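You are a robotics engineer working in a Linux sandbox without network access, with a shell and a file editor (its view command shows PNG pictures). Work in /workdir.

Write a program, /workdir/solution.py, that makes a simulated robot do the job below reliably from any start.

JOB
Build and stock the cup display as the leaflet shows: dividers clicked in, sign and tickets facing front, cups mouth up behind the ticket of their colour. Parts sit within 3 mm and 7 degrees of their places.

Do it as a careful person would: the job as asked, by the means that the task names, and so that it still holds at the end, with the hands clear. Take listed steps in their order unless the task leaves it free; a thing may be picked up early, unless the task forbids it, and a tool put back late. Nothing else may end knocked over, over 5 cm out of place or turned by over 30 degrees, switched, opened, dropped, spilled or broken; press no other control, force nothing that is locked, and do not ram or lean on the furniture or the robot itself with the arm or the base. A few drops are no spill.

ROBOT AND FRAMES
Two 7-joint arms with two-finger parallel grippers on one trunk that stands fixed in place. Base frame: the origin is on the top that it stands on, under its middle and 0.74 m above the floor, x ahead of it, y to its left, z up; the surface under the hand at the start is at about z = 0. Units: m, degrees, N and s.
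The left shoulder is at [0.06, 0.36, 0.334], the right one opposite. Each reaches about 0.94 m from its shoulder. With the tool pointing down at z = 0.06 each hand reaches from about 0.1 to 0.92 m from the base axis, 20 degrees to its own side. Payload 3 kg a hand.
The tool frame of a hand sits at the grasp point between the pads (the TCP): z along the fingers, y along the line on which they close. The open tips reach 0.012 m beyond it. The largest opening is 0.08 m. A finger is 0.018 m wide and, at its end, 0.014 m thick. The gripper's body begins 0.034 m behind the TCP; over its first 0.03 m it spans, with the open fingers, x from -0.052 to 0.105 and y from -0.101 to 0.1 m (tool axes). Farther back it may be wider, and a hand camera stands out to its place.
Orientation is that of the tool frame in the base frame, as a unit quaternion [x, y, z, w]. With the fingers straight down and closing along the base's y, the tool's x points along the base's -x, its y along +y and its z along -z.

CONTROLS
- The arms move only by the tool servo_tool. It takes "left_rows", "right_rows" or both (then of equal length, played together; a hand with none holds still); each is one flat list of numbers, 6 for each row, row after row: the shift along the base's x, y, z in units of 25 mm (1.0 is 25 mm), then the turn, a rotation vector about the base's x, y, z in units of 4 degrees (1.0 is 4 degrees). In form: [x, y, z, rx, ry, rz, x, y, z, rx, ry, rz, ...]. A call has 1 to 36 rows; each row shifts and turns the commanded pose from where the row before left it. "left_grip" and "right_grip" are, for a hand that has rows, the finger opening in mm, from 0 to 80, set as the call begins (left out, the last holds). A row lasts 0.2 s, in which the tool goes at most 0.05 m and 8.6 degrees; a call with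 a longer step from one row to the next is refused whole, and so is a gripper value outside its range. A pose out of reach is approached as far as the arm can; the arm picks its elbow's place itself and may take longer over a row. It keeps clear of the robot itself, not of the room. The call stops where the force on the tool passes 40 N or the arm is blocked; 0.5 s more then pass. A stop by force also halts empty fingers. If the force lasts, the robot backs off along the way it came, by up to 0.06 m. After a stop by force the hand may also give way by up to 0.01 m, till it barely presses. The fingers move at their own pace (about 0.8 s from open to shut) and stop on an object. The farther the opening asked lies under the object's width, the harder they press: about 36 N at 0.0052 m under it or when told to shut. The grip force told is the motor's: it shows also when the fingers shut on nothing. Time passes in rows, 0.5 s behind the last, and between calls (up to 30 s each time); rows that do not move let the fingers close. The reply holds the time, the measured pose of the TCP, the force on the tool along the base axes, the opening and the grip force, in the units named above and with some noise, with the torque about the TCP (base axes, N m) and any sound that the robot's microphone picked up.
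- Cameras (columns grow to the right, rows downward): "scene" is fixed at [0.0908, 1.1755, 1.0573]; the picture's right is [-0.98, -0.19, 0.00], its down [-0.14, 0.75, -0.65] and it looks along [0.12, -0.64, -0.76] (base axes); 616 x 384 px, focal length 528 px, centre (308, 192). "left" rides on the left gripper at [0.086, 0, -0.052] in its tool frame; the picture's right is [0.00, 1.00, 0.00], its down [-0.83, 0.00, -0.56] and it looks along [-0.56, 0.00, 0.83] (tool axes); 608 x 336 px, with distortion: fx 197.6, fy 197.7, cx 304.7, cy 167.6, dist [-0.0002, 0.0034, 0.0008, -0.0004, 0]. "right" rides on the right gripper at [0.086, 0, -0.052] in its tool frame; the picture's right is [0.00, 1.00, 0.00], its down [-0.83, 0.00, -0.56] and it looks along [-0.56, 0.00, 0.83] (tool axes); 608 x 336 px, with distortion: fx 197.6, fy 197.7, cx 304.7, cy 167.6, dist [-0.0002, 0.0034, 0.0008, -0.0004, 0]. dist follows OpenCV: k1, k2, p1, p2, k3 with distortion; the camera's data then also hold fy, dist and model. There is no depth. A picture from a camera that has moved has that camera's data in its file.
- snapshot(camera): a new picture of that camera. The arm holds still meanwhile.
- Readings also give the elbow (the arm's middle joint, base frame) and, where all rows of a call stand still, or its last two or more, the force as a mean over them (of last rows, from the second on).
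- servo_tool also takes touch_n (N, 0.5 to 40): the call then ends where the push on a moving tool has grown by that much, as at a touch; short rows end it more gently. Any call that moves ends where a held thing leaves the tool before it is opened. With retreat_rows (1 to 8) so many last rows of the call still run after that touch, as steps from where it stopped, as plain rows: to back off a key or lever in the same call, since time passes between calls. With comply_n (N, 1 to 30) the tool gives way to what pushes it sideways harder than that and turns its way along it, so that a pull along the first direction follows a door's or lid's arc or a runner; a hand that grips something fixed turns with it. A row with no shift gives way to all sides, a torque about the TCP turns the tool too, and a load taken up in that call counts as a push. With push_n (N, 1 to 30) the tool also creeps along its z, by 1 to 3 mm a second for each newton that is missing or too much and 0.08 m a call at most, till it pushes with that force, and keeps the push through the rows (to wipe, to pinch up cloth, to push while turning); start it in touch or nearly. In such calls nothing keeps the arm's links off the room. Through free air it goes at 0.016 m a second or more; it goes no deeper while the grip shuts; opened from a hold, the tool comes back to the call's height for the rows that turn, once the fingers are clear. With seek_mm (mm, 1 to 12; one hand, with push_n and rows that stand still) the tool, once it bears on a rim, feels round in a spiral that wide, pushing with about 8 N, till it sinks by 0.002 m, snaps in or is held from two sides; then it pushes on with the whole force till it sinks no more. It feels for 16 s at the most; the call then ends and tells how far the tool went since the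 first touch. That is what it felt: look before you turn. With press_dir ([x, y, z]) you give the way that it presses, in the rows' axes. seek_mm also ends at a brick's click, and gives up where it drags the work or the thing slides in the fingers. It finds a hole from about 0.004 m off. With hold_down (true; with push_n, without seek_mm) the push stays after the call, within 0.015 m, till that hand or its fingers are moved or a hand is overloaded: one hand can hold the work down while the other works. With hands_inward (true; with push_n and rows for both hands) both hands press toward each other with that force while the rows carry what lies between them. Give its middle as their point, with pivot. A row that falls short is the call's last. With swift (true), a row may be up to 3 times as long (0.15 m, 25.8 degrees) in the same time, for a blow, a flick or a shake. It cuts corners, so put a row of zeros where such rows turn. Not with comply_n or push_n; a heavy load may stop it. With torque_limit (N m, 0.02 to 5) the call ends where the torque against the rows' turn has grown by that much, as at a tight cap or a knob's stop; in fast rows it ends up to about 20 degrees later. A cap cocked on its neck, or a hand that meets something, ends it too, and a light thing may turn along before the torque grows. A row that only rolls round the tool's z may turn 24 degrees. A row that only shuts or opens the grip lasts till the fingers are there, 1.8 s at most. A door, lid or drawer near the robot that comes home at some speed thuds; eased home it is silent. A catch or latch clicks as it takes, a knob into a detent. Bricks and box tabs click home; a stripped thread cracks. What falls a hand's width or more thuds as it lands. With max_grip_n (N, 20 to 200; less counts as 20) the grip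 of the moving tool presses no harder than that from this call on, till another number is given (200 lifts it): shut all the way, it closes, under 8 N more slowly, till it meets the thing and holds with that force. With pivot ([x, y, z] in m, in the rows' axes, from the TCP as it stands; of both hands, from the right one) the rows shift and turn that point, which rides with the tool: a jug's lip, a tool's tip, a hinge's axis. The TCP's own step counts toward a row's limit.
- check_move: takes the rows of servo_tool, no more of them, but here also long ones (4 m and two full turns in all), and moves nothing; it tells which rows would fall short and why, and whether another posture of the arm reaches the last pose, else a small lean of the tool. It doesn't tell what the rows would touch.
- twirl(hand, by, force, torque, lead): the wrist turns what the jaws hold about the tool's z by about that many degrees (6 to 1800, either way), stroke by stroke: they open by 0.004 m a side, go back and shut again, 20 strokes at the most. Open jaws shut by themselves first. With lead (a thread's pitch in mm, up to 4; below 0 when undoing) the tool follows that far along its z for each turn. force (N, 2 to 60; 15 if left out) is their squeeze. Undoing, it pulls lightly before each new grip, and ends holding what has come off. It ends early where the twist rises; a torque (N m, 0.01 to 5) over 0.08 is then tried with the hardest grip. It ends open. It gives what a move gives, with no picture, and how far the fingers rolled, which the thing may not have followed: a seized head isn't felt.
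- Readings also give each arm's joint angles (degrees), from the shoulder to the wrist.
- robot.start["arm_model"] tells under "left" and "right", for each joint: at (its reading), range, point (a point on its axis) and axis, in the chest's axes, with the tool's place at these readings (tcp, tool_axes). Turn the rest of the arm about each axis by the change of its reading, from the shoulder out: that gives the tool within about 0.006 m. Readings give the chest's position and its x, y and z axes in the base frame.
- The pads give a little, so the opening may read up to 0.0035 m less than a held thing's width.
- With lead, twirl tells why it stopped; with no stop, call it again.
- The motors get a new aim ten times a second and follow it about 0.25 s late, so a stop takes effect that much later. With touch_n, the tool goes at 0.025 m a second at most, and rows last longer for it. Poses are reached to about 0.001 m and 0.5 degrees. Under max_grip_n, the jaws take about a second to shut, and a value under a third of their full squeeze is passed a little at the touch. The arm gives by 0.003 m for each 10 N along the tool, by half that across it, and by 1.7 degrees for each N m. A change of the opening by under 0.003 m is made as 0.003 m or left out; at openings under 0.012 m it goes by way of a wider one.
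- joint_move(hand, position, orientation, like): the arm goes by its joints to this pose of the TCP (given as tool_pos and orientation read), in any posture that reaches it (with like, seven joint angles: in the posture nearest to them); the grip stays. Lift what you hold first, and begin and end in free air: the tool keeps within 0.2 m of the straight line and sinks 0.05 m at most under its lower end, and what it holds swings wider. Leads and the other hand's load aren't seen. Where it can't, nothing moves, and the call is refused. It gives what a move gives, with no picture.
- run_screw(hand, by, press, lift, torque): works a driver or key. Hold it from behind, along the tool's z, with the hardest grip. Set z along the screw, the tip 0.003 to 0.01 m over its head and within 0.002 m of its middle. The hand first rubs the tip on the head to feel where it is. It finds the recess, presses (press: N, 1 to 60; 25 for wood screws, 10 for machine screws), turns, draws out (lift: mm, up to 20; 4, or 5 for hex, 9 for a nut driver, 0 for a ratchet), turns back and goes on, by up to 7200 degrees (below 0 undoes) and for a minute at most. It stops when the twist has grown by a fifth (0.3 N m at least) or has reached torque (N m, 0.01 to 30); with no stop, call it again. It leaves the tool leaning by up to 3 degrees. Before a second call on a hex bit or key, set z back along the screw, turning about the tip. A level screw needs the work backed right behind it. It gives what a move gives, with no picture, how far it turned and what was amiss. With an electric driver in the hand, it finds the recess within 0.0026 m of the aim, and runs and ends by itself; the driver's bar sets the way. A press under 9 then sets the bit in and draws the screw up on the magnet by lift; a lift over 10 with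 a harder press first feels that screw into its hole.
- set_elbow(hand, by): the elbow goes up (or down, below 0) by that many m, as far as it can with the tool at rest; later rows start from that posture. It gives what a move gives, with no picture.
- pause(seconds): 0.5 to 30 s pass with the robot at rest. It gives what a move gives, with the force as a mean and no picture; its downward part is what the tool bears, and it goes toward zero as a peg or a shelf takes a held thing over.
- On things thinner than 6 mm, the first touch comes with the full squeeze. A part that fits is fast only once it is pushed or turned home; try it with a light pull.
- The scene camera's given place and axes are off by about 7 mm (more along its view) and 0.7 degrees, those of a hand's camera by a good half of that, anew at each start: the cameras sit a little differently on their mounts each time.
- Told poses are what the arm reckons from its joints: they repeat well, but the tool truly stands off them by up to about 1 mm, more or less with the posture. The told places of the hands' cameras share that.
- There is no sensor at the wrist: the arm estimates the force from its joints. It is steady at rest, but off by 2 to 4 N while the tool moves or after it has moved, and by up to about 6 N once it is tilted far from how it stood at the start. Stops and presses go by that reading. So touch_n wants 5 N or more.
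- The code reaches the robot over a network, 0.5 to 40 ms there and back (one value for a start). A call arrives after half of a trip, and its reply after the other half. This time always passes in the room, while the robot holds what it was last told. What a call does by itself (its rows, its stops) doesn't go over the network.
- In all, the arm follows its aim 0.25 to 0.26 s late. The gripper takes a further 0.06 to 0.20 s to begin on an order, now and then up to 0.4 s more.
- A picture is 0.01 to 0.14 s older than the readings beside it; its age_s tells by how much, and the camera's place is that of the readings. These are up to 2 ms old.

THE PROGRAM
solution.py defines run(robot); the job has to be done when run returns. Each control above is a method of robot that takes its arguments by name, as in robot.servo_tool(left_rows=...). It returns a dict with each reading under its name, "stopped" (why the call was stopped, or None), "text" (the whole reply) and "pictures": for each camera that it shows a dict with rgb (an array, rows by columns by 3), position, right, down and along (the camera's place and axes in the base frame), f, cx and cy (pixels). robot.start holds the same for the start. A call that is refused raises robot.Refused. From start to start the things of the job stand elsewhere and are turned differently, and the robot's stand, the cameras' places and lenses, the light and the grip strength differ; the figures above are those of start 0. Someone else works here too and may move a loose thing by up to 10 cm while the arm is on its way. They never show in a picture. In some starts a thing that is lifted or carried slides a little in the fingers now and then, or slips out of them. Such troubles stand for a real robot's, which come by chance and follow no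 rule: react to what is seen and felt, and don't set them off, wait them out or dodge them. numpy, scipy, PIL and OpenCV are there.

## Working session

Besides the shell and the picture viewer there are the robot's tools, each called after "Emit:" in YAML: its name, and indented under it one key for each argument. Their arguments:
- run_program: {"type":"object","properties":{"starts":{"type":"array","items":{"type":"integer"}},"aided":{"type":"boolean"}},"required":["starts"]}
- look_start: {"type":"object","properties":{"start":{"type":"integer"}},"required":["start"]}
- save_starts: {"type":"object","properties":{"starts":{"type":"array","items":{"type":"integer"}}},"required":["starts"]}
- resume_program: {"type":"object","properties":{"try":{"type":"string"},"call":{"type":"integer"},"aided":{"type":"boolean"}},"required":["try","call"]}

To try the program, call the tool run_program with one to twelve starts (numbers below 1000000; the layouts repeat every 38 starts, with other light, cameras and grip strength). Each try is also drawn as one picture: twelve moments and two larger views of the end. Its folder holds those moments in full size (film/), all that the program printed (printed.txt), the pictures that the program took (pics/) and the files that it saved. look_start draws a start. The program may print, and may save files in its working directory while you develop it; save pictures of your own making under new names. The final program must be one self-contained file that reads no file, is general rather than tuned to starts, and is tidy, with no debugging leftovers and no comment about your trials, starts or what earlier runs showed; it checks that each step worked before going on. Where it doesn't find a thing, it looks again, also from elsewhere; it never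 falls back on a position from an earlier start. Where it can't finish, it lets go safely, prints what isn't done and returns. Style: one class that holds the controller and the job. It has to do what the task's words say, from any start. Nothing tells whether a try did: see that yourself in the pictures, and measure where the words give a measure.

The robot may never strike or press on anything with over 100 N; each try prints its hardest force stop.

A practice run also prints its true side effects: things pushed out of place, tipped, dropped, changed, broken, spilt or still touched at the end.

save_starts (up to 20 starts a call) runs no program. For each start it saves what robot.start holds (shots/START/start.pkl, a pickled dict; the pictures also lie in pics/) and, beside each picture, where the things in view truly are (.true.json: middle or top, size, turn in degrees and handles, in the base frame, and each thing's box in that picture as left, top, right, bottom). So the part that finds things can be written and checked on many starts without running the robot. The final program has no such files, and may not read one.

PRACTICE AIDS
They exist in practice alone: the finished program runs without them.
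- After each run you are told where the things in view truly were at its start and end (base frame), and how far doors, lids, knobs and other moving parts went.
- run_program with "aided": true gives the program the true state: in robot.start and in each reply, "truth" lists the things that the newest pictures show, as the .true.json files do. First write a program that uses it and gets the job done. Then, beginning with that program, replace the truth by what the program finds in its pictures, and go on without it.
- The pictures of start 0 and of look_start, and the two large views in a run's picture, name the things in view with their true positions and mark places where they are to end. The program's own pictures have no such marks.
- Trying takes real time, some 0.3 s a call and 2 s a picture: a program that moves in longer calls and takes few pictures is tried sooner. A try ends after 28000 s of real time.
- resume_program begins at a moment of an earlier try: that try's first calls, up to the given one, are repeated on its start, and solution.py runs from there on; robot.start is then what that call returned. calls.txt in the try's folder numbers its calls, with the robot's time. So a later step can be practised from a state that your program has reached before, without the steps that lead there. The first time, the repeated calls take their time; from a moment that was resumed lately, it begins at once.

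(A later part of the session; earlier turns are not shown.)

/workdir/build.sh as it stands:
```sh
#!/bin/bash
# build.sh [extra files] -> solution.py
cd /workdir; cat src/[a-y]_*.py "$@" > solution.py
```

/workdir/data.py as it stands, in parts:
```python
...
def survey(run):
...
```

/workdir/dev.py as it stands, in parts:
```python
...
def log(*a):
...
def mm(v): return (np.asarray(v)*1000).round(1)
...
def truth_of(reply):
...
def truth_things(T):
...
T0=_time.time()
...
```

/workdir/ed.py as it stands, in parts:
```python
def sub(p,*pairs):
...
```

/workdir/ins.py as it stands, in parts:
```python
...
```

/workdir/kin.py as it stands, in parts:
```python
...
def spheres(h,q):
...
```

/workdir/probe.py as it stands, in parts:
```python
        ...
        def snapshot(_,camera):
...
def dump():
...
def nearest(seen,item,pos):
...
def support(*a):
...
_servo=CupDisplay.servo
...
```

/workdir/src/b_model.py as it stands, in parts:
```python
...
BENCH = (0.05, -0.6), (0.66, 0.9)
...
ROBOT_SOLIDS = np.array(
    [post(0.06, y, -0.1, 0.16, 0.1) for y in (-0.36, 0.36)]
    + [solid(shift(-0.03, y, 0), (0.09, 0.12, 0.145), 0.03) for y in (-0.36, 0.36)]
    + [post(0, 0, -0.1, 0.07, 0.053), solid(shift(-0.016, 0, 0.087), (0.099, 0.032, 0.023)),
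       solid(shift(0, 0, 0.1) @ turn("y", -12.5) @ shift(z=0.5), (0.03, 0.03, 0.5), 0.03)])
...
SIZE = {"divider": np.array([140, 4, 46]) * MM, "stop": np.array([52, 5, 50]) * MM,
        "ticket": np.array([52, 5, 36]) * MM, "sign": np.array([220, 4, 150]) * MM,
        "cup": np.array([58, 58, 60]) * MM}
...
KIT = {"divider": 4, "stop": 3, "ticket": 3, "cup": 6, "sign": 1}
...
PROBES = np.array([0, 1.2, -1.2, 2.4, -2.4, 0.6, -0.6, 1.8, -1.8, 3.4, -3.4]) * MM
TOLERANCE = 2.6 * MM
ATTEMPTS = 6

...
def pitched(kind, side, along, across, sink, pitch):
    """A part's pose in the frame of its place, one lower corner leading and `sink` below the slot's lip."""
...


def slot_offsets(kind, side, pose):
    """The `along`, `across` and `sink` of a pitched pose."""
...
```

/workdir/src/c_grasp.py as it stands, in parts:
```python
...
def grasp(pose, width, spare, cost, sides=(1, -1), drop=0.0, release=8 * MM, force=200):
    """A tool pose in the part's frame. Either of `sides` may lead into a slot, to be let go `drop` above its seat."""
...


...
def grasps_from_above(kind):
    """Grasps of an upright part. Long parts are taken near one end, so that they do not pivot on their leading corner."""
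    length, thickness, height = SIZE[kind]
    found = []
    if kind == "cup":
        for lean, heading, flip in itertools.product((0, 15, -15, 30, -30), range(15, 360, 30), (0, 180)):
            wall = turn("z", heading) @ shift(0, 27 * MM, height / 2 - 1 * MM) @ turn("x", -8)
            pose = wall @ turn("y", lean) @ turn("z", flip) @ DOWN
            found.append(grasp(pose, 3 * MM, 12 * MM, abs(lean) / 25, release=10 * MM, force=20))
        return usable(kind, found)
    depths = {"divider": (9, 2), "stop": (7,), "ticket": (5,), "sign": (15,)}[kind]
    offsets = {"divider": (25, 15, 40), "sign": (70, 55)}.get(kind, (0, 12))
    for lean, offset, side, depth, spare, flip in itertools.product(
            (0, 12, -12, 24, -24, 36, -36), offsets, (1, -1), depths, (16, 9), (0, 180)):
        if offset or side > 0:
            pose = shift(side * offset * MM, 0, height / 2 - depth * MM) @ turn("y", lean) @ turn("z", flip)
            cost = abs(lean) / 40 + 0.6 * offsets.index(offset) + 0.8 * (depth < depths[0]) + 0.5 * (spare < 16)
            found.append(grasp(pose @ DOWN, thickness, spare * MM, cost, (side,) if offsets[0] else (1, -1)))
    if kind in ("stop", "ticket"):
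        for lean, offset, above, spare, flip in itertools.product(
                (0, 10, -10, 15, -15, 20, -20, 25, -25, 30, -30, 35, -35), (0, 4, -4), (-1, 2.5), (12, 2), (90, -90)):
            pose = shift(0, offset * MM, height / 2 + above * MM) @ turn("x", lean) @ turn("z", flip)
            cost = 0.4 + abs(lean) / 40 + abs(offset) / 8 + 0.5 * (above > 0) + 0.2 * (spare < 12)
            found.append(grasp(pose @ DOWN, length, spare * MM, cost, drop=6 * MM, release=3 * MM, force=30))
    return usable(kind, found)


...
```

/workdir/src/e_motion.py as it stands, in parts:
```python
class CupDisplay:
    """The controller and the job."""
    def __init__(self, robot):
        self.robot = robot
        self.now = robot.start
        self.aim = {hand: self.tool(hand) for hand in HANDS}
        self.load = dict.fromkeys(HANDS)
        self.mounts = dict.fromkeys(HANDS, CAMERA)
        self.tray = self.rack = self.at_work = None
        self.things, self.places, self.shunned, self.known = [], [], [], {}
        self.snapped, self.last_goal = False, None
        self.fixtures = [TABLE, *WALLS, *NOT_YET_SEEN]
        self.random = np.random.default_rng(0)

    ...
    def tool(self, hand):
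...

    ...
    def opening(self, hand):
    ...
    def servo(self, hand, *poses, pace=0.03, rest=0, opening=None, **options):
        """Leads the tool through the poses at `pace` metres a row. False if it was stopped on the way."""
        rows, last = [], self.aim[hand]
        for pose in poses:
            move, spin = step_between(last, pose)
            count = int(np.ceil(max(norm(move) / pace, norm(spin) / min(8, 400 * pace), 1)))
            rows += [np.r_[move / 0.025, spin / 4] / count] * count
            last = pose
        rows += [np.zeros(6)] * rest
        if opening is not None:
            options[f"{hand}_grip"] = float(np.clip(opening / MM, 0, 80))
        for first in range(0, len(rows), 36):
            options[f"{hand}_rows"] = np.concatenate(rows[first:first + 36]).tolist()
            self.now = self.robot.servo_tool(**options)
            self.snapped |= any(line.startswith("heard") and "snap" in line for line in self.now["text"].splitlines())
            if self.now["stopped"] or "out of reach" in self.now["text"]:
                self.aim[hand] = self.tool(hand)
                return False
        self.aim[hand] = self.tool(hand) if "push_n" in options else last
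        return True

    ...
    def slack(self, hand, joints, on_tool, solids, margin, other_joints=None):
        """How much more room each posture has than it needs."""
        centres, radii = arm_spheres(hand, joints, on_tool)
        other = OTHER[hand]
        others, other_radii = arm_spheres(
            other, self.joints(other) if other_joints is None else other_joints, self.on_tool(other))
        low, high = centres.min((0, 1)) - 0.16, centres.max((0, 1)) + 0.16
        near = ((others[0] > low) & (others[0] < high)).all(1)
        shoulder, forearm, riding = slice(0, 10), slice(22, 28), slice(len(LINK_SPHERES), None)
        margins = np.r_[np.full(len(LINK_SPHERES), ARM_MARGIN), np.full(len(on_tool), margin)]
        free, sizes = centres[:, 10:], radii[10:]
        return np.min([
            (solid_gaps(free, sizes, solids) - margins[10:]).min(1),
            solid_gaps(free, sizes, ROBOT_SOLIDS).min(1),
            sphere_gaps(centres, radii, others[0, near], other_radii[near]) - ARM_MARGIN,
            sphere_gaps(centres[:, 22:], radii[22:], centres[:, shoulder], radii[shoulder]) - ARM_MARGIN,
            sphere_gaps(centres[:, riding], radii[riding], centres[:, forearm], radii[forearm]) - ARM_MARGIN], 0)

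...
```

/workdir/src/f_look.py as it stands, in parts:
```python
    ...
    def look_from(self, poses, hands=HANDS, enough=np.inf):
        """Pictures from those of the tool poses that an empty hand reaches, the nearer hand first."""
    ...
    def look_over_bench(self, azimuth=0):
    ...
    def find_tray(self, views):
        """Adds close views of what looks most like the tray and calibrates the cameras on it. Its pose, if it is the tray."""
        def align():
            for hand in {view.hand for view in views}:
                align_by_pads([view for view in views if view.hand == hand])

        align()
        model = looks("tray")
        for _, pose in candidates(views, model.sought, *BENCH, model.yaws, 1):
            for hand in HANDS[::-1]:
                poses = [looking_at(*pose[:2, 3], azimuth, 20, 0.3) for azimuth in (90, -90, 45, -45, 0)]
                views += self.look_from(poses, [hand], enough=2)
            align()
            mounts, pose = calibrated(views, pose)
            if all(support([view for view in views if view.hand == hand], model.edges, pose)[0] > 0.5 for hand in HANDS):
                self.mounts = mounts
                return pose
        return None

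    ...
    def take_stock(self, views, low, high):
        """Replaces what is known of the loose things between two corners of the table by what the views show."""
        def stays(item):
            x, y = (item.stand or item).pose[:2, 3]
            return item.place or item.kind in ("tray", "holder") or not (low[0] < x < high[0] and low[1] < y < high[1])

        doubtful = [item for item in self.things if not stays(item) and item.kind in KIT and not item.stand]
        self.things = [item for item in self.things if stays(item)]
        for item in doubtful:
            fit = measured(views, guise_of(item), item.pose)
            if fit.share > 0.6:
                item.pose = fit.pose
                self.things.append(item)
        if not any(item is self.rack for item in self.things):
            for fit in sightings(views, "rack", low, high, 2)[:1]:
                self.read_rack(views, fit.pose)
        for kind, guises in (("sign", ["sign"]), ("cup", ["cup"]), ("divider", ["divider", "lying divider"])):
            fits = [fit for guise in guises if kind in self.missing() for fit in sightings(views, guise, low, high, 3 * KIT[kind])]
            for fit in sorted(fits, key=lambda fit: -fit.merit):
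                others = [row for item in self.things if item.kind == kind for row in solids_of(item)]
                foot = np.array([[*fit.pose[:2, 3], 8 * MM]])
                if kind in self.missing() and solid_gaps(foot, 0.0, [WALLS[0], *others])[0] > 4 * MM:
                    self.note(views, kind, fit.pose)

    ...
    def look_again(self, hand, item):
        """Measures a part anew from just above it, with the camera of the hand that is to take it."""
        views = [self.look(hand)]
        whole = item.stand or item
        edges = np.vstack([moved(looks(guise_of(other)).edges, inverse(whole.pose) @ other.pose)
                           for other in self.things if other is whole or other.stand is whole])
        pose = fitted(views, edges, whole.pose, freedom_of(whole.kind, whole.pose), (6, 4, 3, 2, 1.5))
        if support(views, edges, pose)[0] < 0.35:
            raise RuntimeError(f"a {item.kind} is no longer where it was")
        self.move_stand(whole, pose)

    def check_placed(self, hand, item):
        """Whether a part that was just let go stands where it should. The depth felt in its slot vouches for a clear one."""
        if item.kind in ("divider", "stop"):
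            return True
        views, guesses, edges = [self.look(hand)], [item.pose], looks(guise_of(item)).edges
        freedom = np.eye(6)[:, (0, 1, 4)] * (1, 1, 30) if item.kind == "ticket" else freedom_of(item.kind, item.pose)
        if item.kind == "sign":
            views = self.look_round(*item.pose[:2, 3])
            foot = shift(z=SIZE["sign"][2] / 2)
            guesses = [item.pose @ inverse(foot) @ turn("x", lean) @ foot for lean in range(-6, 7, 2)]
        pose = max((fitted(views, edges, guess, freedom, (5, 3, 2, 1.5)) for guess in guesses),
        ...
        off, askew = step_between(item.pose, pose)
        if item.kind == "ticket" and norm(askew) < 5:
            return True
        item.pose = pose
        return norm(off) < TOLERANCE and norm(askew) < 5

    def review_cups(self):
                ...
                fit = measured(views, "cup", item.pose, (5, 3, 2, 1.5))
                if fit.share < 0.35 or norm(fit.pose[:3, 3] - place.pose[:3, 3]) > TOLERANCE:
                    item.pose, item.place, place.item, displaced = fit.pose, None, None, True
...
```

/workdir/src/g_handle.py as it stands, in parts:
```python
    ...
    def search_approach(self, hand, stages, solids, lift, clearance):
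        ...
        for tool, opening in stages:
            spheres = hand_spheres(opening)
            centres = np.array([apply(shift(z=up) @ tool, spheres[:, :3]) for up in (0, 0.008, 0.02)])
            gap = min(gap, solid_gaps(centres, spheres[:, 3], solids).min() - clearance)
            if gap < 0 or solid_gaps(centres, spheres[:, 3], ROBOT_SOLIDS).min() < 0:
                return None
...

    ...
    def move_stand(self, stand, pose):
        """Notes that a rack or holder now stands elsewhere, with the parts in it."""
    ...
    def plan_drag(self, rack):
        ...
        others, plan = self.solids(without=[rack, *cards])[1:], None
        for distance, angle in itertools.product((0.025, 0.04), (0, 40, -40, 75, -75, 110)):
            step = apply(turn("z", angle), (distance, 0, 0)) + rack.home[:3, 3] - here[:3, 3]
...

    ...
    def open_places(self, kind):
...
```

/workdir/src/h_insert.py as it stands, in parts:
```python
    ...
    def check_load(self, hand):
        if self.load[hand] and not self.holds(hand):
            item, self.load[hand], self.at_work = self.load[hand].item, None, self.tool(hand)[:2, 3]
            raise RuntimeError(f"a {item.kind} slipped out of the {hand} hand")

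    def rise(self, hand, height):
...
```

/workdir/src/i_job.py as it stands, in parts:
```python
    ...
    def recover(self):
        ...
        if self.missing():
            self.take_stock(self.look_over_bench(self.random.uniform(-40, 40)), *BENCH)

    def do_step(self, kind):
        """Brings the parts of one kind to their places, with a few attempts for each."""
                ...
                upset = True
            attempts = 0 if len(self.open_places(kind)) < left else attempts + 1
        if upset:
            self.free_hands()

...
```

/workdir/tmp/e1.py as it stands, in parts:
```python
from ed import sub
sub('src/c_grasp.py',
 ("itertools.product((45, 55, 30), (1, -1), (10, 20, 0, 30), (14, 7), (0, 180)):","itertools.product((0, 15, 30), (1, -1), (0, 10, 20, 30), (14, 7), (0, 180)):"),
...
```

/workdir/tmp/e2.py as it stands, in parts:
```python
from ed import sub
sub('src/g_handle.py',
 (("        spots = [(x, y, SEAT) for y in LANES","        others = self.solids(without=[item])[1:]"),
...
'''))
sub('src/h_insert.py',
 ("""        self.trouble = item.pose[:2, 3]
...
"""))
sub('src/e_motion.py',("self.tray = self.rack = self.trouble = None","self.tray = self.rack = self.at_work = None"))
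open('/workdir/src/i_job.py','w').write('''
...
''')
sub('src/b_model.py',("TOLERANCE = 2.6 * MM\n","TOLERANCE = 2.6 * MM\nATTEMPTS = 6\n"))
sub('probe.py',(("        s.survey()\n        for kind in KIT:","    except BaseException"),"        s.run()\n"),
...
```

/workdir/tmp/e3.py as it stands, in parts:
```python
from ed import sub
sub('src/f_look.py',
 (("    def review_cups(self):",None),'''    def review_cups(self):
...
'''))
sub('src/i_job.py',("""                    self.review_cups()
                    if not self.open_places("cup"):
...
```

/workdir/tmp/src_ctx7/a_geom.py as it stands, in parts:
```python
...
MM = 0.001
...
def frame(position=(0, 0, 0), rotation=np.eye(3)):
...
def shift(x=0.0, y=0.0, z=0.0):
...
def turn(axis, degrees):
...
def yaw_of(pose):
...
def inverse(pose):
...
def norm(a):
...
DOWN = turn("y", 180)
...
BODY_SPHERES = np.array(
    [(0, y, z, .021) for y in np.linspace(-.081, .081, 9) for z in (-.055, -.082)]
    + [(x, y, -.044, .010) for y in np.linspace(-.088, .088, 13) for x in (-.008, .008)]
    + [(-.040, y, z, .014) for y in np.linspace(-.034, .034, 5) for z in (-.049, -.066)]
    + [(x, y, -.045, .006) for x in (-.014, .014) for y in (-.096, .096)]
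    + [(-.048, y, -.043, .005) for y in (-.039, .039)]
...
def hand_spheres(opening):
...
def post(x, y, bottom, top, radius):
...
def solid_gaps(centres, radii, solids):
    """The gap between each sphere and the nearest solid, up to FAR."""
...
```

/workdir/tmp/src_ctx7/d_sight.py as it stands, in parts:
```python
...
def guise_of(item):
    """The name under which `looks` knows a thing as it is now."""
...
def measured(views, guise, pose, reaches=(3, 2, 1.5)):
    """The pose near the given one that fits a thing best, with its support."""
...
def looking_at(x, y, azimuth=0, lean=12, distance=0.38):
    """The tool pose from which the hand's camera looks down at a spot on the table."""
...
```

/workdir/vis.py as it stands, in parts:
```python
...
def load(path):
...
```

```bash
cd /workdir
cat > tmp/e4.py <<'EOF'
from ed import sub
sub('src/c_grasp.py',
 ("""        spheres = hand_spheres(opening)
        return (np.vstack""","""        spheres = hand_spheres(opening)
        spheres[:len(BODY_SPHERES), 3] += 5 * MM
        return (np.vstack"""),
 ("""        for lean, heading, flip in itertools.product((0, 15, -15, 30, -30), range(15, 360, 30), (0, 180)):
            wall = turn("z", heading) @ shift(0, 27 * MM, height / 2 - 1 * MM) @ turn("x", -8)
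            pose = wall @ turn("y", lean) @ turn("z", flip) @ DOWN
            found.append(grasp(pose, 3 * MM, 12 * MM, abs(lean) / 25, release=10 * MM, force=20))
""","""        for lean, heading, depth, flip in itertools.product((0, 15, -15, 30, -30), range(15, 360, 30), (7, 0), (0, 180)):
            wall = turn("z", heading) @ shift(0, 27 * MM, height / 2 - 1 * MM) @ turn("x", -8) @ shift(z=-depth * MM)
            pose = wall @ turn("y", lean) @ turn("z", flip) @ DOWN
            found.append(grasp(pose, 3 * MM, 12 * MM, abs(lean) / 25 + 0.8 * (depth < 7), release=10 * MM, force=20))
"""))
sub('src/b_model.py',("[post(0.06, y, -0.1, 0.16, 0.1) for","[post(0.06, y, -0.1, 0.16, 0.104) for"),
 ("TOLERANCE = 2.6 * MM\n","TOLERANCE = {\"cup\": 1.9 * MM, \"ticket\": 5 * MM, \"sign\": 2.6 * MM}\n"))
sub('src/f_look.py',
 ("""                poses = [looking_at(*pose[:2, 3], azimuth, 20, 0.3) for azimuth in (90, -90, 45, -45, 0)]
                views += self.look_from(poses, [hand], enough=2)
""","""                poses = [looking_at(*pose[:2, 3], azimuth, lean, 0.3 + lean / 1000 - 0.02)
                         for lean in (20, 38) for azimuth in (90, -90, 0, 45, -45, 120)]
                views += self.look_from(poses, [hand], enough=3)
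""".replace("0.3 + lean / 1000 - 0.02","distance").replace("for lean in (20, 38)","for lean, distance in ((20, 0.3), (35, 0.33))")),
 ("""        if support(views, edges, pose)[0] < 0.35:
            raise RuntimeError(f"a {item.kind} is no longer where it was")
        self.move_stand(whole, pose)
""","""        just_seen, self.just_looked = self.just_looked, False
        if support(views, edges, pose)[0] > 0.35:
            self.move_stand(whole, pose)
        elif not just_seen:
            raise RuntimeError(f"a {item.kind} does not show where it was")
"""),
 ("""        if item.kind == "ticket" and norm(askew) < 5:
            return True
        item.pose = pose
        return norm(off) < TOLERANCE and norm(askew) < 5
""","""        true = norm(off) < TOLERANCE[item.kind] and norm(askew) < 5
        if item.kind != "ticket" or not true:
            item.pose = pose
        return true
"""),
 ("> TOLERANCE:","> 1.2 * TOLERANCE[\"cup\"]:"),
 ("""        doubtful = [item for item in self.things if not stays(item) and item.kind in KIT and not item.stand]
        self.things = [item for item in self.things if stays(item)]
        for item in doubtful:
            fit = measured(views, guise_of(item), item.pose)
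            if fit.share > 0.6:
                item.pose = fit.pose
                self.things.append(item)
""","""        doubtful = [item for item in self.things if not stays(item)] + self.lost
        self.things, self.lost = [item for item in self.things if stays(item)], []
        for item in doubtful:
            if item.kind in KIT and not item.stand and (fit := measured(views, guise_of(item), item.pose)).share > 0.6:
                item.pose = fit.pose
                self.things.append(item)
"""))
sub('src/h_insert.py',
 ("""            item, self.load[hand], self.at_work = self.load[hand].item, None, self.tool(hand)[:2, 3]
""","""            item, self.load[hand], self.at_work = self.load[hand].item, None, self.tool(hand)[:2, 3]
            self.things, self.lost = [other for other in self.things if other is not item], [item]
"""))
sub('src/e_motion.py',
 ("self.things, self.places, self.shunned, self.known = [], [], [], {}","self.things, self.lost, self.places, self.shunned, self.known = [], [], [], [], {}"),
 ("self.snapped, self.last_goal = False, None","self.snapped, self.just_looked, self.last_goal, self.berth = False, False, None, 0.0"),
 ("""            if self.now["stopped"] or "out of reach" in self.now["text"]:
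""","""            if self.now["stopped"] or "out of reach" in self.now["text"]:
                self.berth = min(self.berth + 2 * MM * ("robot's body" in self.now["text"]), 8 * MM)
"""),
 ("solid_gaps(free, sizes, ROBOT_SOLIDS).min(1),","solid_gaps(free, sizes, ROBOT_SOLIDS).min(1) - self.berth,"))
sub('src/g_handle.py',("ROBOT_SOLIDS).min() < 0:","ROBOT_SOLIDS).min() < self.berth:"))
sub('src/i_job.py',
 ("""            self.take_stock(self.look_over_bench(self.random.uniform(-40, 40)), *BENCH)
""","""            self.take_stock(self.look_over_bench(self.random.uniform(-40, 40)), *BENCH)
        self.just_looked = True
"""),
 ("""            attempts = 0 if len(self.open_places(kind)) < left else attempts + 1
""","""            attempts += 1
            if len(self.open_places(kind)) < left:
                attempts, self.berth, self.shunned = 0, 0.0, []
"""))
EOF
python3 tmp/e4.py && ./build.sh dev.py && (python3 plantest.py $(seq 0 2 37) > tmp/p0.txt & python3 plantest.py $(seq 1 2 37) > tmp/p1.txt; wait); sort -n tmp/p0.txt tmp/p1.txt | sed 's/DRAG\[[^]]*\]/DRAG/g' | cut -c1-150
```

```text
0 y0.33 d:2.0,2.3,3.7 s:1.1,e3.3,e4.2 t:e2.2,e3.0,e4.1 c:1.0,0.9,1.0,1.5,0.9,1.0 s:1.7 t 22
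1 y0.33 d:2.0,2.5,H1.7 s:1.3,e3.1,e4.2 t:e2.5,e3.1,e4.1 c:1.0,1.0,1.0,1.4,0.9,0.8 s:1.6 t 19
2 y0.33 d:2.7,3.3,2.6 s:1.1,e3.5,e4.4 t:e2.1,e4.0,e4.2 c:1.0,0.9,1.0,1.4,0.9,1.0 s:1.7 t 25
3 y0.13 d:1.9,1.1,H2.2 s:1.7,2.2,1.9 t:e2.9,stand,e1.4,e2.7 c:0.9,1.3,1.0,1.0,0.9,0.8 s:0.9 t 25
4 y-0.02 d:1.4,1.9,0.9 s:1.3,2.8,e2.6 t:e2.0,e3.2,e4.0 c:1.0,0.9,0.8,0.8,0.7,0.8 s:0.9 t 23
5 y0.13 d:0.9,1.0,2.7 s:1.8,2.0,1.4 t:e2.7,stand,e1.4,e2.9 c:0.9,1.2,1.0,0.9,0.9,0.7 s:1.2 t 28
6 y-0.07 d:1.1,1.4,H1.0 s:DRAG,1.1,e3.1,e2.7 t:e2.2,e3.5,e3.9 c:0.9,1.5,0.8,0.9,0.8,0.8 s:0.9 t 26
7 y0.03 d:1.2,1.0,1.0,2.9 s:DRAG,1.7,1.2,1.9 t:e2.2,e3.7,e2.6 c:1.1,1.0,0.8,1.0,0.7,0.8 s:0.7 t 18
8 y0.43 d:2.5,2.4,2.3 s:e3.3,e5.0,3.5 t:e3.0,stand,e4.4,e4.6 c:2.2,1.5,0.9,1.3,1.4,1.0 s:1.3 t 39
9 y0.13 d:0.9,1.0,2.4 s:1.6,1.8,1.4 t:e3.2,e2.8,e2.7 c:1.0,1.1,1.0,0.9,0.9,0.8 s:1.3 t 21
10 y0.43 d:2.5,3.3,2.6 s:e3.3,e5.2,3.8 t:e3.0,e5.8,e4.4 c:2.2,1.5,0.9,1.4,1.4,0.9 s:1.3 t 33
11 y0.18 d:1.9,2.0,2.1,3.8 s:DRAG,0.9,0.9,2.1 t:e2.2,e3.3,e2.2 c:1.0,1.7,1.0,0.9,1.0,0.8 s:0.9 t 18
12 y0.03 d:1.2,1.0,H1.1 s:1.7,1.2,e2.6 t:e2.0,e5.0,e2.6 c:1.1,0.9,0.8,0.9,0.7,0.7 s:0.8 t 16
13 y0.03 d:1.2,0.9,1.1,1.3 s:1.7,1.2,1.3 t:e2.1,e3.0,e2.6 c:1.1,0.9,0.8,1.0,0.7,0.7 s:0.7 t 14
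14 y0.13 d:1.0,1.0,1.9 s:1.5,1.9,1.4 t:e2.7,stand,e1.4,e2.6 c:0.9,1.3,1.0,0.9,0.9,0.8 s:0.8 t 21
15 y0.43 d:2.5,2.5,2.3,1.8 s:e3.3,e5.6,3.5 t:e3.1,e6.8,e5.9 c:2.1,1.5,0.9,1.3,1.4,1.0 s:1.3 t 36
16 y0.33 d:2.0,2.8,3.8 s:1.3,e3.1,e4.2 t:e2.3,e3.3,e4.1 c:1.0,0.9,1.0,1.4,0.9,1.0 s:1.7 t 23
17 y0.13 d:1.1,1.1,2.5 s:1.9,1.4,2.2 t:e3.4,e3.5,stand,e1.5 c:1.0,1.3,1.0,0.9,0.9,0.8 s:0.9 t 36
18 y0.33 d:1.8,2.1,3.4 s:1.2,e3.1,e4.3 t:e2.4,e3.3,e4.2 c:1.0,1.0,1.0,1.4,0.9,1.0 s:1.5 t 19
19 y0.13 d:1.1,2.5,H1.5 s:1.4,1.8,1.4 t:e2.6,stand,e1.4,e2.6 c:0.9,1.0,1.0,0.9,0.9,0.8 s:1.0 t 19
20 y0.33 d:2.0,2.3,2.4 s:1.1,e3.4,e4.3 t:e2.1,e4.1,e4.3 c:1.0,0.9,1.0,1.5,0.9,0.8 s:1.7 t 22
21 y0.23 d:1.3,2.6,3.5 s:1.0,1.5,e3.7 t:e2.3,e3.5,e2.9 c:0.9,1.0,0.9,1.0,0.8,0.9 s:1.5 t 25
22 y0.33 d:2.0,2.4,3.2 s:1.2,e3.4,e4.3 t:e2.5,e3.2,e4.1 c:1.0,1.0,1.0,1.4,0.9,1.0 s:1.6 t 20
23 y0.33 d:2.0,2.3,4.5 s:1.1,e3.2,e4.2 t:e2.1,e3.2,e4.1 c:1.0,0.9,1.0,1.5,1.0,0.8 s:1.8 t 21
24 y0.33 d:1.9,2.3,2.9 s:1.1,e3.2,e4.4 t:e2.5,e3.2,e4.2 c:1.0,1.0,1.0,1.4,0.9,1.0 s:1.6 t 19
25 y0.43 d:2.5,3.2,2.8 s:e3.2,e5.3,3.5 t:e3.4,e6.3,e4.5 c:2.2,1.6,0.9,1.4,1.4,1.0 s:1.3 t 32
26 y0.33 d:2.1,2.3,3.9 s:1.1,e3.3,e4.2 t:e2.3,e3.2,e4.1 c:1.0,1.0,1.0,2.3,0.9,1.0 s:1.7 t 20
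27 y-0.07 d:1.8,H1.1 s:DRAG,1.1,1.2,1.9 t:e2.0,e4.8,e3.0 c:1.0,1.3,0.8,0.8,0.8,0.8 s:0.8 t 16
28 y-0.07 d:1.6,1.4,1.0 s:2.5,e3.3,e3.5 t:e3.8,e5.7,e3.2 c:1.0,1.2,0.8,0.8,0.8,0.9 s:0.8 t 55
29 y-0.07 d:1.9,1.4,1.0 s:DRAG,1.2,1.3,e2.3 t:e2.5,e3.4,e2.6 c:1.0,1.0,0.8,1.0,0.7,0.9 s:0.8 t 20
30 y0.33 d:2.0,2.4,3.5,4.9 s:1.4,e3.3,e4.2 t:e2.1,e3.4,e4.2 c:1.0,0.9,1.0,1.5,0.9,1.0 s:1.7 t 27
31 y0.33 d:2.2,2.5,3.7 s:1.2,e3.3,e4.3 t:e2.4,e3.1,e4.1 c:1.0,1.0,1.0,1.4,1.0,1.0 s:1.7 t 23
32 y0.23 d:1.9,2.8,2.5,H1.9 s:0.9,1.8,e2.7 t:e2.4,e3.5,e3.2 c:0.9,1.0,0.9,0.9,1.0,0.9 s:1.3 t 33
33 y0.03 d:1.2,1.0,1.0 s:1.7,2.0,e2.6 t:e2.1,e3.5,e2.8 c:1.1,0.9,0.8,0.8,0.7,0.8 s:0.8 t 20
34 y0.43 d:2.7,3.3,3.4 s:e3.2,e6.5,4.7 t:e4.7,e5.2,stand,e4.1 c:2.2,1.5,0.9,2.4,1.5,0.9 s:1.3 t 41
35 y0.03 d:1.2,1.0,0.9,1.4 s:1.7,1.2,1.3 t:e2.1,e3.3,e2.7 c:1.1,0.9,0.8,1.0,0.7,0.8 s:0.9 t 15
36 y0.03 d:1.3,1.0,0.9 s:1.7,1.2,e2.6 t:e2.3,e3.5,e2.8 c:1.1,1.0,0.8,0.9,0.7,0.7 s:0.8 t 18
37 y0.03 d:1.2,1.0,0.9 s:1.7,1.2,e2.6 t:e2.1,e3.8,e2.6 c:1.1,1.0,0.8,1.0,0.7,0.8 s:0.8 t 16
```

```bash
cd /workdir && cat > x2.py <<'EOF'
def held_truth(s,h,tag):
    L=s.load[h]; P=s.tool(h)@L.pose; r=s.robot.snapshot(camera=h); T=truth_things(truth_of(r)); t=nearest(T,L.item,P[:3,3])
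    own=round(float(np.degrees(np.arccos(min(1,P[2,2])))))
    log('     ',tag,t and (mm(P[:3,:3].T@(t.pose[:3,3]-P[:3,3])).tolist(),'yaw',round((yaw_of(t.pose)-yaw_of(P)+90)%180-90,1),'tilt',t.raw[1],'own',own),'w',mm(s.opening(h)))
_ins2=CupDisplay.insert
def insert2(s,h,end,side):
    L=s.load[h]
    if L.item.kind=='ticket': held_truth(s,h,'air')
    try: return _ins2(s,h,end,side)
    except RuntimeError as e:
        if 'jams' not in str(e): raise
    held_truth(s,h,'JAM')
    felt=lambda:slot_offsets(L.item.kind,side,inverse(end)@s.tool(h)@L.pose)
    a,c,k=felt(); C=frame(SIZE[L.item.kind]/2*(side,0,-1))
    def at(k,da=0,yaw=0,roll=0): return end@pitched(L.item.kind,side,a+da*MM,c,k,0)@C@turn('z',yaw)@turn('x',roll)@inverse(C)@inverse(L.pose)
    for name,kw in (('push',{}),('yaw+',dict(yaw=1.5)),('yaw-',dict(yaw=-1.5)),('back',dict(da=-1)),('fore',dict(da=1)),('roll+',dict(roll=4)),('roll-',dict(roll=-4))):
        _servo(s,h,at(min(felt()[2]+2.5*MM,8*MM),**kw),pace=1.5*MM,rest=2); log('      ',name,mm(felt()),np.round(s.now[h+'_ft_force']),(s.now['stopped'] or '')[:60])
        if felt()[2]>6.3*MM: break
    _servo(s,h,at(felt()[2]),pace=1.5*MM); held_truth(s,h,'after')
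CupDisplay.insert=insert2
_pk=CupDisplay.pick
def pick(s,p):
    _pk(s,p)
    if p.item.kind=='cup': held_truth(s,p.hand,'cup')
CupDisplay.pick=pick
def run(robot):
    s=CupDisplay(robot)
    try:
        s.survey()
        for kind in ('stop','ticket'): s.do_step(kind)
        s.places=[p for p in s.places if p.kind!='cup' or p.pose[0,3]<.3]; s.do_step('cup')
    except BaseException: log('CRASH',_tb.format_exc()[-700:])
    dump(); log('end',s.now['time_s'],round(_time.time()-T0),'placed',sum(bool(p.item) for p in s.places))
EOF
./build.sh dev.py probe.py x2.py && python3 -c "import solution"
```

```text
(no output)
```

Emit:
run_program:
  starts: [40,47,48,55,58,63,57,64]
  aided: true

```text
start 40: the program ran to its end; ended at 564 s after 386 calls; force stops 0; side effects: none; picture: runs/040_start40/film.png
truly, at the start (base frame, m): front stop middle [0.179, 0.136, 0.03], turned -96.0 degrees; red price ticket middle [0.124, 0.073, 0.023], turned -96.0 degrees; small red cup middle [0.336, 0.057, 0.03], turned -87.0 degrees; small red cup middle [0.562, 0.087, 0.03], turned -109.0 degrees; front stop middle [0.172, 0.068, 0.03], turned -96.0 degrees; yellow price ticket middle [0.117, 0.006, 0.023], turned -96.0 degrees; small yellow cup middle [0.33, -0.044, 0.03], turned -94.0 degrees; small yellow cup middle [0.453, 0.155, 0.03], turned -87.0 degrees; front stop middle [0.165, 0.001, 0.03], turned -96.0 degrees; green price ticket middle [0.132, 0.141, 0.023], turned -96.0 degrees; small green cup middle [0.318, 0.145, 0.03], turned -37.0 degrees; small green cup middle [0.46, 0.019, 0.03], turned -76.0 degrees; header sign middle [0.434, 0.598, 0.08], turned -97.0 degrees; lane divider middle [0.192, 0.504, 0.023], turned -72.0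 degrees; lane divider middle [0.307, 0.571, 0.023], turned -87.0 degrees; lane divider middle [0.302, 0.617, 0.023], turned -98.0 degrees
truly, at the end (base frame, m): front stop middle [0.226, 0.259, 0.031], turned -90.0 degrees; red price ticket middle [0.203, 0.399, 0.024], turned -90.0 degrees; small red cup middle [0.267, 0.4, 0.036], turned 124.0 degrees; small red cup middle [0.562, 0.087, 0.03], turned -109.0 degrees; front stop middle [0.226, 0.329, 0.031], turned -90.0 degrees; yellow price ticket middle [0.204, 0.329, 0.024], turned -90.0 degrees; small yellow cup middle [0.33, -0.044, 0.03], turned -94.0 degrees; small yellow cup middle [0.267, 0.33, 0.036], turned 123.0 degrees; front stop middle [0.226, 0.399, 0.031], turned -90.0 degrees; green price ticket middle [0.204, 0.259, 0.024], turned -90.0 degrees; small green cup middle [0.268, 0.261, 0.036], turned 171.0 degrees; small green cup middle [0.46, 0.019, 0.03], turned -76.0 degrees; header sign middle [0.434, 0.598, 0.08], turned -97.0 degrees; lane divider middle [0.192, 0.504, 0.023], turned -72.0 degrees; lane divider middle [0.307, 0.571, 0.023], turned -87.0 degrees; lane divider middle [0.302, 0.617, 0.023], turned -98.0 degrees

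start 47: the program ran to its end; ended at 560 s after 382 calls; force stops 0; side effects: none; picture: runs/040_start47/film.png
truly, at the start (base frame, m): front stop middle [0.175, -0.052, 0.03], turned -59.0 degrees; red price ticket middle [0.169, -0.135, 0.023], turned -59.0 degrees; small red cup middle [0.365, -0.141, 0.03], turned -87.0 degrees; small red cup middle [0.544, -0.173, 0.03], turned -143.0 degrees; front stop middle [0.21, -0.11, 0.03], turned -59.0 degrees; yellow price ticket middle [0.204, -0.193, 0.023], turned -59.0 degrees; small yellow cup middle [0.341, -0.231, 0.03], turned -71.0 degrees; small yellow cup middle [0.464, -0.044, 0.03], turned -105.0 degrees; front stop middle [0.245, -0.169, 0.03], turned -59.0 degrees; green price ticket middle [0.134, -0.077, 0.023], turned -59.0 degrees; small green cup middle [0.35, -0.052, 0.03], turned -40.0 degrees; small green cup middle [0.446, -0.146, 0.03], turned -86.0 degrees; header sign middle [0.435, 0.44, 0.08], turned -105.0 degrees; lane divider middle [0.271, 0.294, 0.023], turned -82.0 degrees; lane divider middle [0.26, 0.352, 0.023], turned -99.0 degrees; lane divider middle [0.275, 0.41, 0.023], turned -93.0 degrees
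truly, at the end (base frame, m): front stop middle [0.226, 0.2, 0.031], turned -90.0 degrees; red price ticket middle [0.204, 0.2, 0.024], turned -90.0 degrees; small red cup middle [0.267, 0.2, 0.036], turned 63.0 degrees; small red cup middle [0.544, -0.173, 0.03], turned -143.0 degrees; front stop middle [0.226, 0.13, 0.031], turned -90.0 degrees; yellow price ticket middle [0.204, 0.13, 0.024], turned -90.0 degrees; small yellow cup middle [0.267, 0.13, 0.036], turned 167.0 degrees; small yellow cup middle [0.464, -0.044, 0.03], turned -105.0 degrees; front stop middle [0.226, 0.06, 0.031], turned -90.0 degrees; green price ticket middle [0.204, 0.06, 0.024], turned -90.0 degrees; small green cup middle [0.35, -0.052, 0.03], turned -40.0 degrees; small green cup middle [0.267, 0.059, 0.036], turned 122.0 degrees; header sign middle [0.435, 0.44, 0.08], turned -105.0 degrees; lane divider middle [0.271, 0.294, 0.023], turned -82.0 degrees; lane divider middle [0.26, 0.352, 0.023], turned -99.0 degrees; lane divider middle [0.275, 0.41, 0.023], turned -93.0 degrees

start 48: the program ran to its end; ended at 562 s after 380 calls; force stops 0; side effects: none; picture: runs/040_start48/film.png
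truly, at the start (base frame, m): front stop middle [0.232, 0.237, 0.03], turned -88.0 degrees; red price ticket middle [0.186, 0.167, 0.023], turned -88.0 degrees; small red cup middle [0.353, 0.159, 0.03], turned -93.0 degrees; small red cup middle [0.439, 0.055, 0.03], turned -98.0 degrees; front stop middle [0.234, 0.169, 0.03], turned -88.0 degrees; yellow price ticket middle [0.189, 0.099, 0.023], turned -88.0 degrees; small yellow cup middle [0.348, 0.059, 0.03], turned -86.0 degrees; small yellow cup middle [0.509, 0.355, 0.03], turned -91.0 degrees; front stop middle [0.237, 0.101, 0.03], turned -88.0 degrees; green price ticket middle [0.184, 0.235, 0.023], turned -88.0 degrees; small green cup middle [0.35, 0.248, 0.03], turned -40.0 degrees; small green cup middle [0.475, 0.255, 0.03], turned -74.0 degrees; header sign middle [0.487, 0.619, 0.08], turned -95.0 degrees; lane divider middle [0.297, 0.593, 0.023], turned -87.0 degrees; lane divider middle [0.355, 0.646, 0.023], turned -88.0 degrees; lane divider middle [0.15, 0.766, 0.023], turned -121.0 degrees
truly, at the end (base frame, m): front stop middle [0.226, 0.5, 0.031], turned -90.0 degrees; red price ticket middle [0.204, 0.5, 0.024], turned -90.0 degrees; small red cup middle [0.353, 0.159, 0.03], turned -93.0 degrees; small red cup middle [0.267, 0.499, 0.036], turned -10.0 degrees; front stop middle [0.226, 0.359, 0.031], turned -90.0 degrees; yellow price ticket middle [0.204, 0.43, 0.024], turned -90.0 degrees; small yellow cup middle [0.268, 0.43, 0.036], turned -145.0 degrees; small yellow cup middle [0.509, 0.355, 0.03], turned -91.0 degrees; front stop middle [0.226, 0.43, 0.031], turned -90.0 degrees; green price ticket middle [0.204, 0.359, 0.024], turned -90.0 degrees; small green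 cup middle [0.268, 0.361, 0.036], turned 169.0 degrees; small green cup middle [0.475, 0.255, 0.03], turned -74.0 degrees; header sign middle [0.487, 0.619, 0.08], turned -95.0 degrees; lane divider middle [0.297, 0.593, 0.023], turned -87.0 degrees; lane divider middle [0.355, 0.646, 0.023], turned -88.0 degrees; lane divider middle [0.194, 0.628, 0.023], turned -92.0 degrees

start 55: the program ran to its end; ended at 543 s after 353 calls; force stops 0; side effects: none; picture: runs/040_start55/film.png
truly, at the start (base frame, m): front stop middle [0.131, -0.062, 0.03], turned -76.0 degrees; red price ticket middle [0.101, -0.14, 0.023], turned -76.0 degrees; small red cup middle [0.251, -0.05, 0.03], turned -77.0 degrees; small red cup middle [0.439, -0.236, 0.03], turned -94.0 degrees; front stop middle [0.148, -0.128, 0.03], turned -76.0 degrees; yellow price ticket middle [0.118, -0.206, 0.023], turned -76.0 degrees; small yellow cup middle [0.275, -0.218, 0.03], turned -55.0 degrees; small yellow cup middle [0.449, -0.011, 0.03], turned -96.0 degrees; front stop middle [0.164, -0.194, 0.03], turned -76.0 degrees; green price ticket middle [0.084, -0.074, 0.023], turned -76.0 degrees; small green cup middle [0.35, -0.052, 0.03], turned -40.0 degrees; small green cup middle [0.447, -0.111, 0.03], turned -69.0 degrees; header sign middle [0.431, 0.399, 0.08], turned -71.0 degrees; lane divider middle [0.245, 0.296, 0.023], turned -88.0 degrees; lane divider middle [0.251, 0.353, 0.023], turned -74.0 degrees; lane divider middle [0.266, 0.408, 0.023], turned -96.0 degrees
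truly, at the end (base frame, m): front stop middle [0.226, 0.06, 0.031], turned -90.0 degrees; red price ticket middle [0.204, 0.2, 0.024], turned -90.0 degrees; small red cup middle [0.251, -0.05, 0.03], turned -77.0 degrees; small red cup middle [0.268, 0.2, 0.036], turned 86.0 degrees; front stop middle [0.226, 0.13, 0.031], turned -90.0 degrees; yellow price ticket middle [0.204, 0.13, 0.024], turned -90.0 degrees; small yellow cup middle [0.266, 0.13, 0.036], turned -143.0 degrees; small yellow cup middle [0.449, -0.011, 0.03], turned -96.0 degrees; front stop middle [0.226, 0.2, 0.031], turned -90.0 degrees; green price ticket middle [0.204, 0.06, 0.024], turned -90.0 degrees; small green cup middle [0.267, 0.06, 0.036], turned 171.0 degrees; small green cup middle [0.447, -0.111, 0.03], turned -69.0 degrees; header sign middle [0.431, 0.399, 0.08], turned -71.0 degrees; lane divider middle [0.245, 0.296, 0.023], turned -88.0 degrees; lane divider middle [0.251, 0.353, 0.023], turned -74.0 degrees; lane divider middle [0.266, 0.408, 0.023], turned -96.0 degrees

start 58: the program ran to its end; ended at 502 s after 330 calls; force stops 0; side effects: none; picture: runs/040_start58/film.png
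truly, at the start (base frame, m): front stop middle [0.249, 0.074, 0.03], turned -125.0 degrees; red price ticket middle [0.171, 0.046, 0.023], turned -125.0 degrees; small red cup middle [0.356, 0.058, 0.03], turned -88.0 degrees; small red cup middle [0.537, 0.019, 0.03], turned -103.0 degrees; front stop middle [0.21, 0.019, 0.03], turned -125.0 degrees; yellow price ticket middle [0.132, -0.009, 0.023], turned -125.0 degrees; small yellow cup middle [0.354, -0.04, 0.03], turned -81.0 degrees; small yellow cup middle [0.449, 0.17, 0.03], turned -85.0 degrees; front stop middle [0.171, -0.037, 0.03], turned -125.0 degrees; green price ticket middle [0.21, 0.102, 0.023], turned -125.0 degrees; small green cup middle [0.35, 0.148, 0.03], turned -40.0 degrees; small green cup middle [0.56, 0.127, 0.03], turned -56.0 degrees; header sign middle [0.448, 0.555, 0.08], turned -93.0 degrees; lane divider middle [0.218, 0.5, 0.023], turned -80.0 degrees; lane divider middle [0.241, 0.555, 0.023], turned -99.0 degrees; lane divider middle [0.259, 0.619, 0.023], turned -90.0 degrees
truly, at the end (base frame, m): front stop middle [0.226, 0.329, 0.031], turned -90.0 degrees; red price ticket middle [0.204, 0.398, 0.024], turned -90.0 degrees; small red cup middle [0.356, 0.058, 0.03], turned -88.0 degrees; small red cup middle [0.267, 0.4, 0.036], turned 105.0 degrees; front stop middle [0.226, 0.259, 0.031], turned -90.0 degrees; yellow price ticket middle [0.204, 0.329, 0.024], turned -90.0 degrees; small yellow cup middle [0.266, 0.33, 0.036], turned 130.0 degrees; small yellow cup middle [0.449, 0.17, 0.03], turned -85.0 degrees; front stop middle [0.226, 0.399, 0.031], turned -90.0 degrees; green price ticket middle [0.204, 0.259, 0.024], turned -90.0 degrees; small green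 cup middle [0.266, 0.26, 0.036], turned 168.0 degrees; small green cup middle [0.56, 0.127, 0.03], turned -56.0 degrees; header sign middle [0.448, 0.555, 0.08], turned -93.0 degrees; lane divider middle [0.218, 0.5, 0.023], turned -80.0 degrees; lane divider middle [0.241, 0.555, 0.023], turned -99.0 degrees; lane divider middle [0.259, 0.619, 0.023], turned -90.0 degrees

start 63: the program ran to its end; ended at 830 s after 610 calls; force stops 0; side effects: none; picture: runs/040_start63/film.png
truly, at the start (base frame, m): front stop middle [0.203, 0.227, 0.03], turned -94.0 degrees; red price ticket middle [0.149, 0.163, 0.023], turned -94.0 degrees; small red cup middle [0.334, 0.16, 0.03], turned -84.0 degrees; small red cup middle [0.45, 0.055, 0.03], turned -113.0 degrees; front stop middle [0.197, 0.159, 0.03], turned -94.0 degrees; yellow price ticket middle [0.144, 0.095, 0.023], turned -94.0 degrees; small yellow cup middle [0.346, 0.082, 0.03], turned -86.0 degrees; small yellow cup middle [0.483, 0.275, 0.03], turned -98.0 degrees; front stop middle [0.192, 0.092, 0.03], turned -94.0 degrees; green price ticket middle [0.155, 0.231, 0.023], turned -94.0 degrees; small green cup middle [0.35, 0.248, 0.03], turned -40.0 degrees; small green cup middle [0.477, 0.181, 0.03], turned -71.0 degrees; header sign middle [0.414, 0.741, 0.08], turned -87.0 degrees; lane divider middle [0.219, 0.616, 0.023], turned -82.0 degrees; lane divider middle [0.3, 0.661, 0.023], turned -90.0 degrees; lane divider middle [0.253, 0.696, 0.023], turned -88.0 degrees
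truly, at the end (base frame, m): front stop middle [0.227, 0.501, 0.031], turned -90.0 degrees; red price ticket middle [0.204, 0.501, 0.024], turned -90.0 degrees; small red cup middle [0.334, 0.16, 0.03], turned -84.0 degrees; small red cup middle [0.266, 0.498, 0.036], turned 75.0 degrees; front stop middle [0.227, 0.36, 0.031], turned -90.0 degrees; yellow price ticket middle [0.204, 0.43, 0.024], turned -90.0 degrees; small yellow cup middle [0.407, 0.054, 0.03], turned -92.0 degrees; small yellow cup middle [0.268, 0.431, 0.036], turned 80.0 degrees; front stop middle [0.226, 0.43, 0.031], turned -90.0 degrees; green price ticket middle [0.204, 0.36, 0.024], turned -90.0 degrees; small green cup middle [0.268, 0.359, 0.036], turned 168.0 degrees; small green cup middle [0.477, 0.181, 0.03], turned -71.0 degrees; header sign middle [0.414, 0.741, 0.08], turned -87.0 degrees; lane divider middle [0.219, 0.616, 0.023], turned -82.0 degrees; lane divider middle [0.3, 0.661, 0.023], turned -90.0 degrees; lane divider middle [0.253, 0.696, 0.023], turned -88.0 degrees

start 57: the program ran to its end; ended at 545 s after 365 calls; force stops 0; side effects: none; picture: runs/040_start57/film.png
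truly, at the start (base frame, m): front stop middle [0.248, -0.078, 0.03], turned -118.0 degrees; red price ticket middle [0.174, -0.116, 0.023], turned -118.0 degrees; small red cup middle [0.356, -0.142, 0.03], turned -94.0 degrees; front stop middle [0.216, -0.138, 0.03], turned -118.0 degrees; yellow price ticket middle [0.142, -0.176, 0.023], turned -118.0 degrees; small yellow cup middle [0.354, -0.232, 0.03], turned -74.0 degrees; small yellow cup middle [0.448, 0.009, 0.03], turned -95.0 degrees; front stop middle [0.185, -0.198, 0.03], turned -118.0 degrees; green price ticket middle [0.206, -0.056, 0.023], turned -118.0 degrees; small green cup middle [0.35, -0.052, 0.03], turned -40.0 degrees; small green cup middle [0.448, -0.112, 0.03], turned -84.0 degrees; header sign middle [0.442, 0.426, 0.08], turned -81.0 degrees; lane divider middle [0.221, 0.325, 0.004], turned 87.0 degrees; lane divider middle [0.268, 0.372, 0.023], turned -91.0 degrees; lane divider middle [0.256, 0.416, 0.023], turned -96.0 degrees; lane divider middle [0.213, 0.483, 0.023], turned -99.0 degrees
truly, at the end (base frame, m): front stop middle [0.226, 0.2, 0.031], turned -90.0 degrees; red price ticket middle [0.204, 0.2, 0.024], turned -90.0 degrees; small red cup middle [0.356, -0.142, 0.03], turned -94.0 degrees; small red cup middle [0.267, 0.2, 0.036], turned 16.0 degrees; front stop middle [0.226, 0.13, 0.031], turned -90.0 degrees; yellow price ticket middle [0.204, 0.13, 0.024], turned -90.0 degrees; small yellow cup middle [0.354, -0.232, 0.03], turned -74.0 degrees; small yellow cup middle [0.268, 0.131, 0.036], turned 52.0 degrees; front stop middle [0.226, 0.06, 0.031], turned -90.0 degrees; green price ticket middle [0.204, 0.06, 0.024], turned -90.0 degrees; small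 green cup middle [0.266, 0.06, 0.036], turned 168.0 degrees; small green cup middle [0.448, -0.112, 0.03], turned -84.0 degrees; header sign middle [0.442, 0.426, 0.08], turned -81.0 degrees; lane divider middle [0.221, 0.325, 0.004], turned 87.0 degrees; lane divider middle [0.268, 0.372, 0.023], turned -91.0 degrees; lane divider middle [0.256, 0.416, 0.023], turned -96.0 degrees

start 64: the program ran to its end; ended at 527 s after 357 calls; force stops 0; side effects: none; picture: runs/040_start64/film.png
truly, at the start (base frame, m): front stop middle [0.153, 0.146, 0.03], turned -73.0 degrees; red price ticket middle [0.127, 0.067, 0.023], turned -73.0 degrees; small red cup middle [0.35, 0.06, 0.03], turned -90.0 degrees; small red cup middle [0.551, 0.031, 0.03], turned -138.0 degrees; front stop middle [0.173, 0.081, 0.03], turned -73.0 degrees; yellow price ticket middle [0.146, 0.002, 0.023], turned -73.0 degrees; small yellow cup middle [0.308, -0.07, 0.03], turned -26.0 degrees; small yellow cup middle [0.463, 0.152, 0.03], turned -97.0 degrees; front stop middle [0.192, 0.016, 0.03], turned -73.0 degrees; green price ticket middle [0.107, 0.132, 0.023], turned -73.0 degrees; small green cup middle [0.35, 0.148, 0.03], turned -40.0 degrees; small green cup middle [0.434, 0.032, 0.03], turned -74.0 degrees; header sign middle [0.461, 0.483, 0.08], turned -90.0 degrees; lane divider middle [0.282, 0.507, 0.023], turned -83.0 degrees; lane divider middle [0.241, 0.57, 0.023], turned -90.0 degrees; lane divider middle [0.229, 0.613, 0.023], turned -95.0 degrees
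truly, at the end (base frame, m): front stop middle [0.226, 0.259, 0.031], turned -90.0 degrees; red price ticket middle [0.204, 0.399, 0.024], turned -90.0 degrees; small red cup middle [0.267, 0.4, 0.036], turned 120.0 degrees; small red cup middle [0.551, 0.031, 0.03], turned -138.0 degrees; front stop middle [0.226, 0.329, 0.031], turned -90.0 degrees; yellow price ticket middle [0.204, 0.33, 0.024], turned -90.0 degrees; small yellow cup middle [0.268, 0.33, 0.036], turned -177.0 degrees; small yellow cup middle [0.463, 0.152, 0.03], turned -97.0 degrees; front stop middle [0.226, 0.4, 0.031], turned -90.0 degrees; green price ticket middle [0.204, 0.259, 0.024], turned -90.0 degrees; small green cup middle [0.35, 0.148, 0.03], turned -40.0 degrees; small green cup middle [0.268, 0.26, 0.036], turned 135.0 degrees; header sign middle [0.461, 0.483, 0.08], turned -90.0 degrees; lane divider middle [0.282, 0.507, 0.023], turned -83.0 degrees; lane divider middle [0.241, 0.57, 0.023], turned -90.0 degrees; lane divider middle [0.229, 0.613, 0.023], turned -95.0 degrees
```

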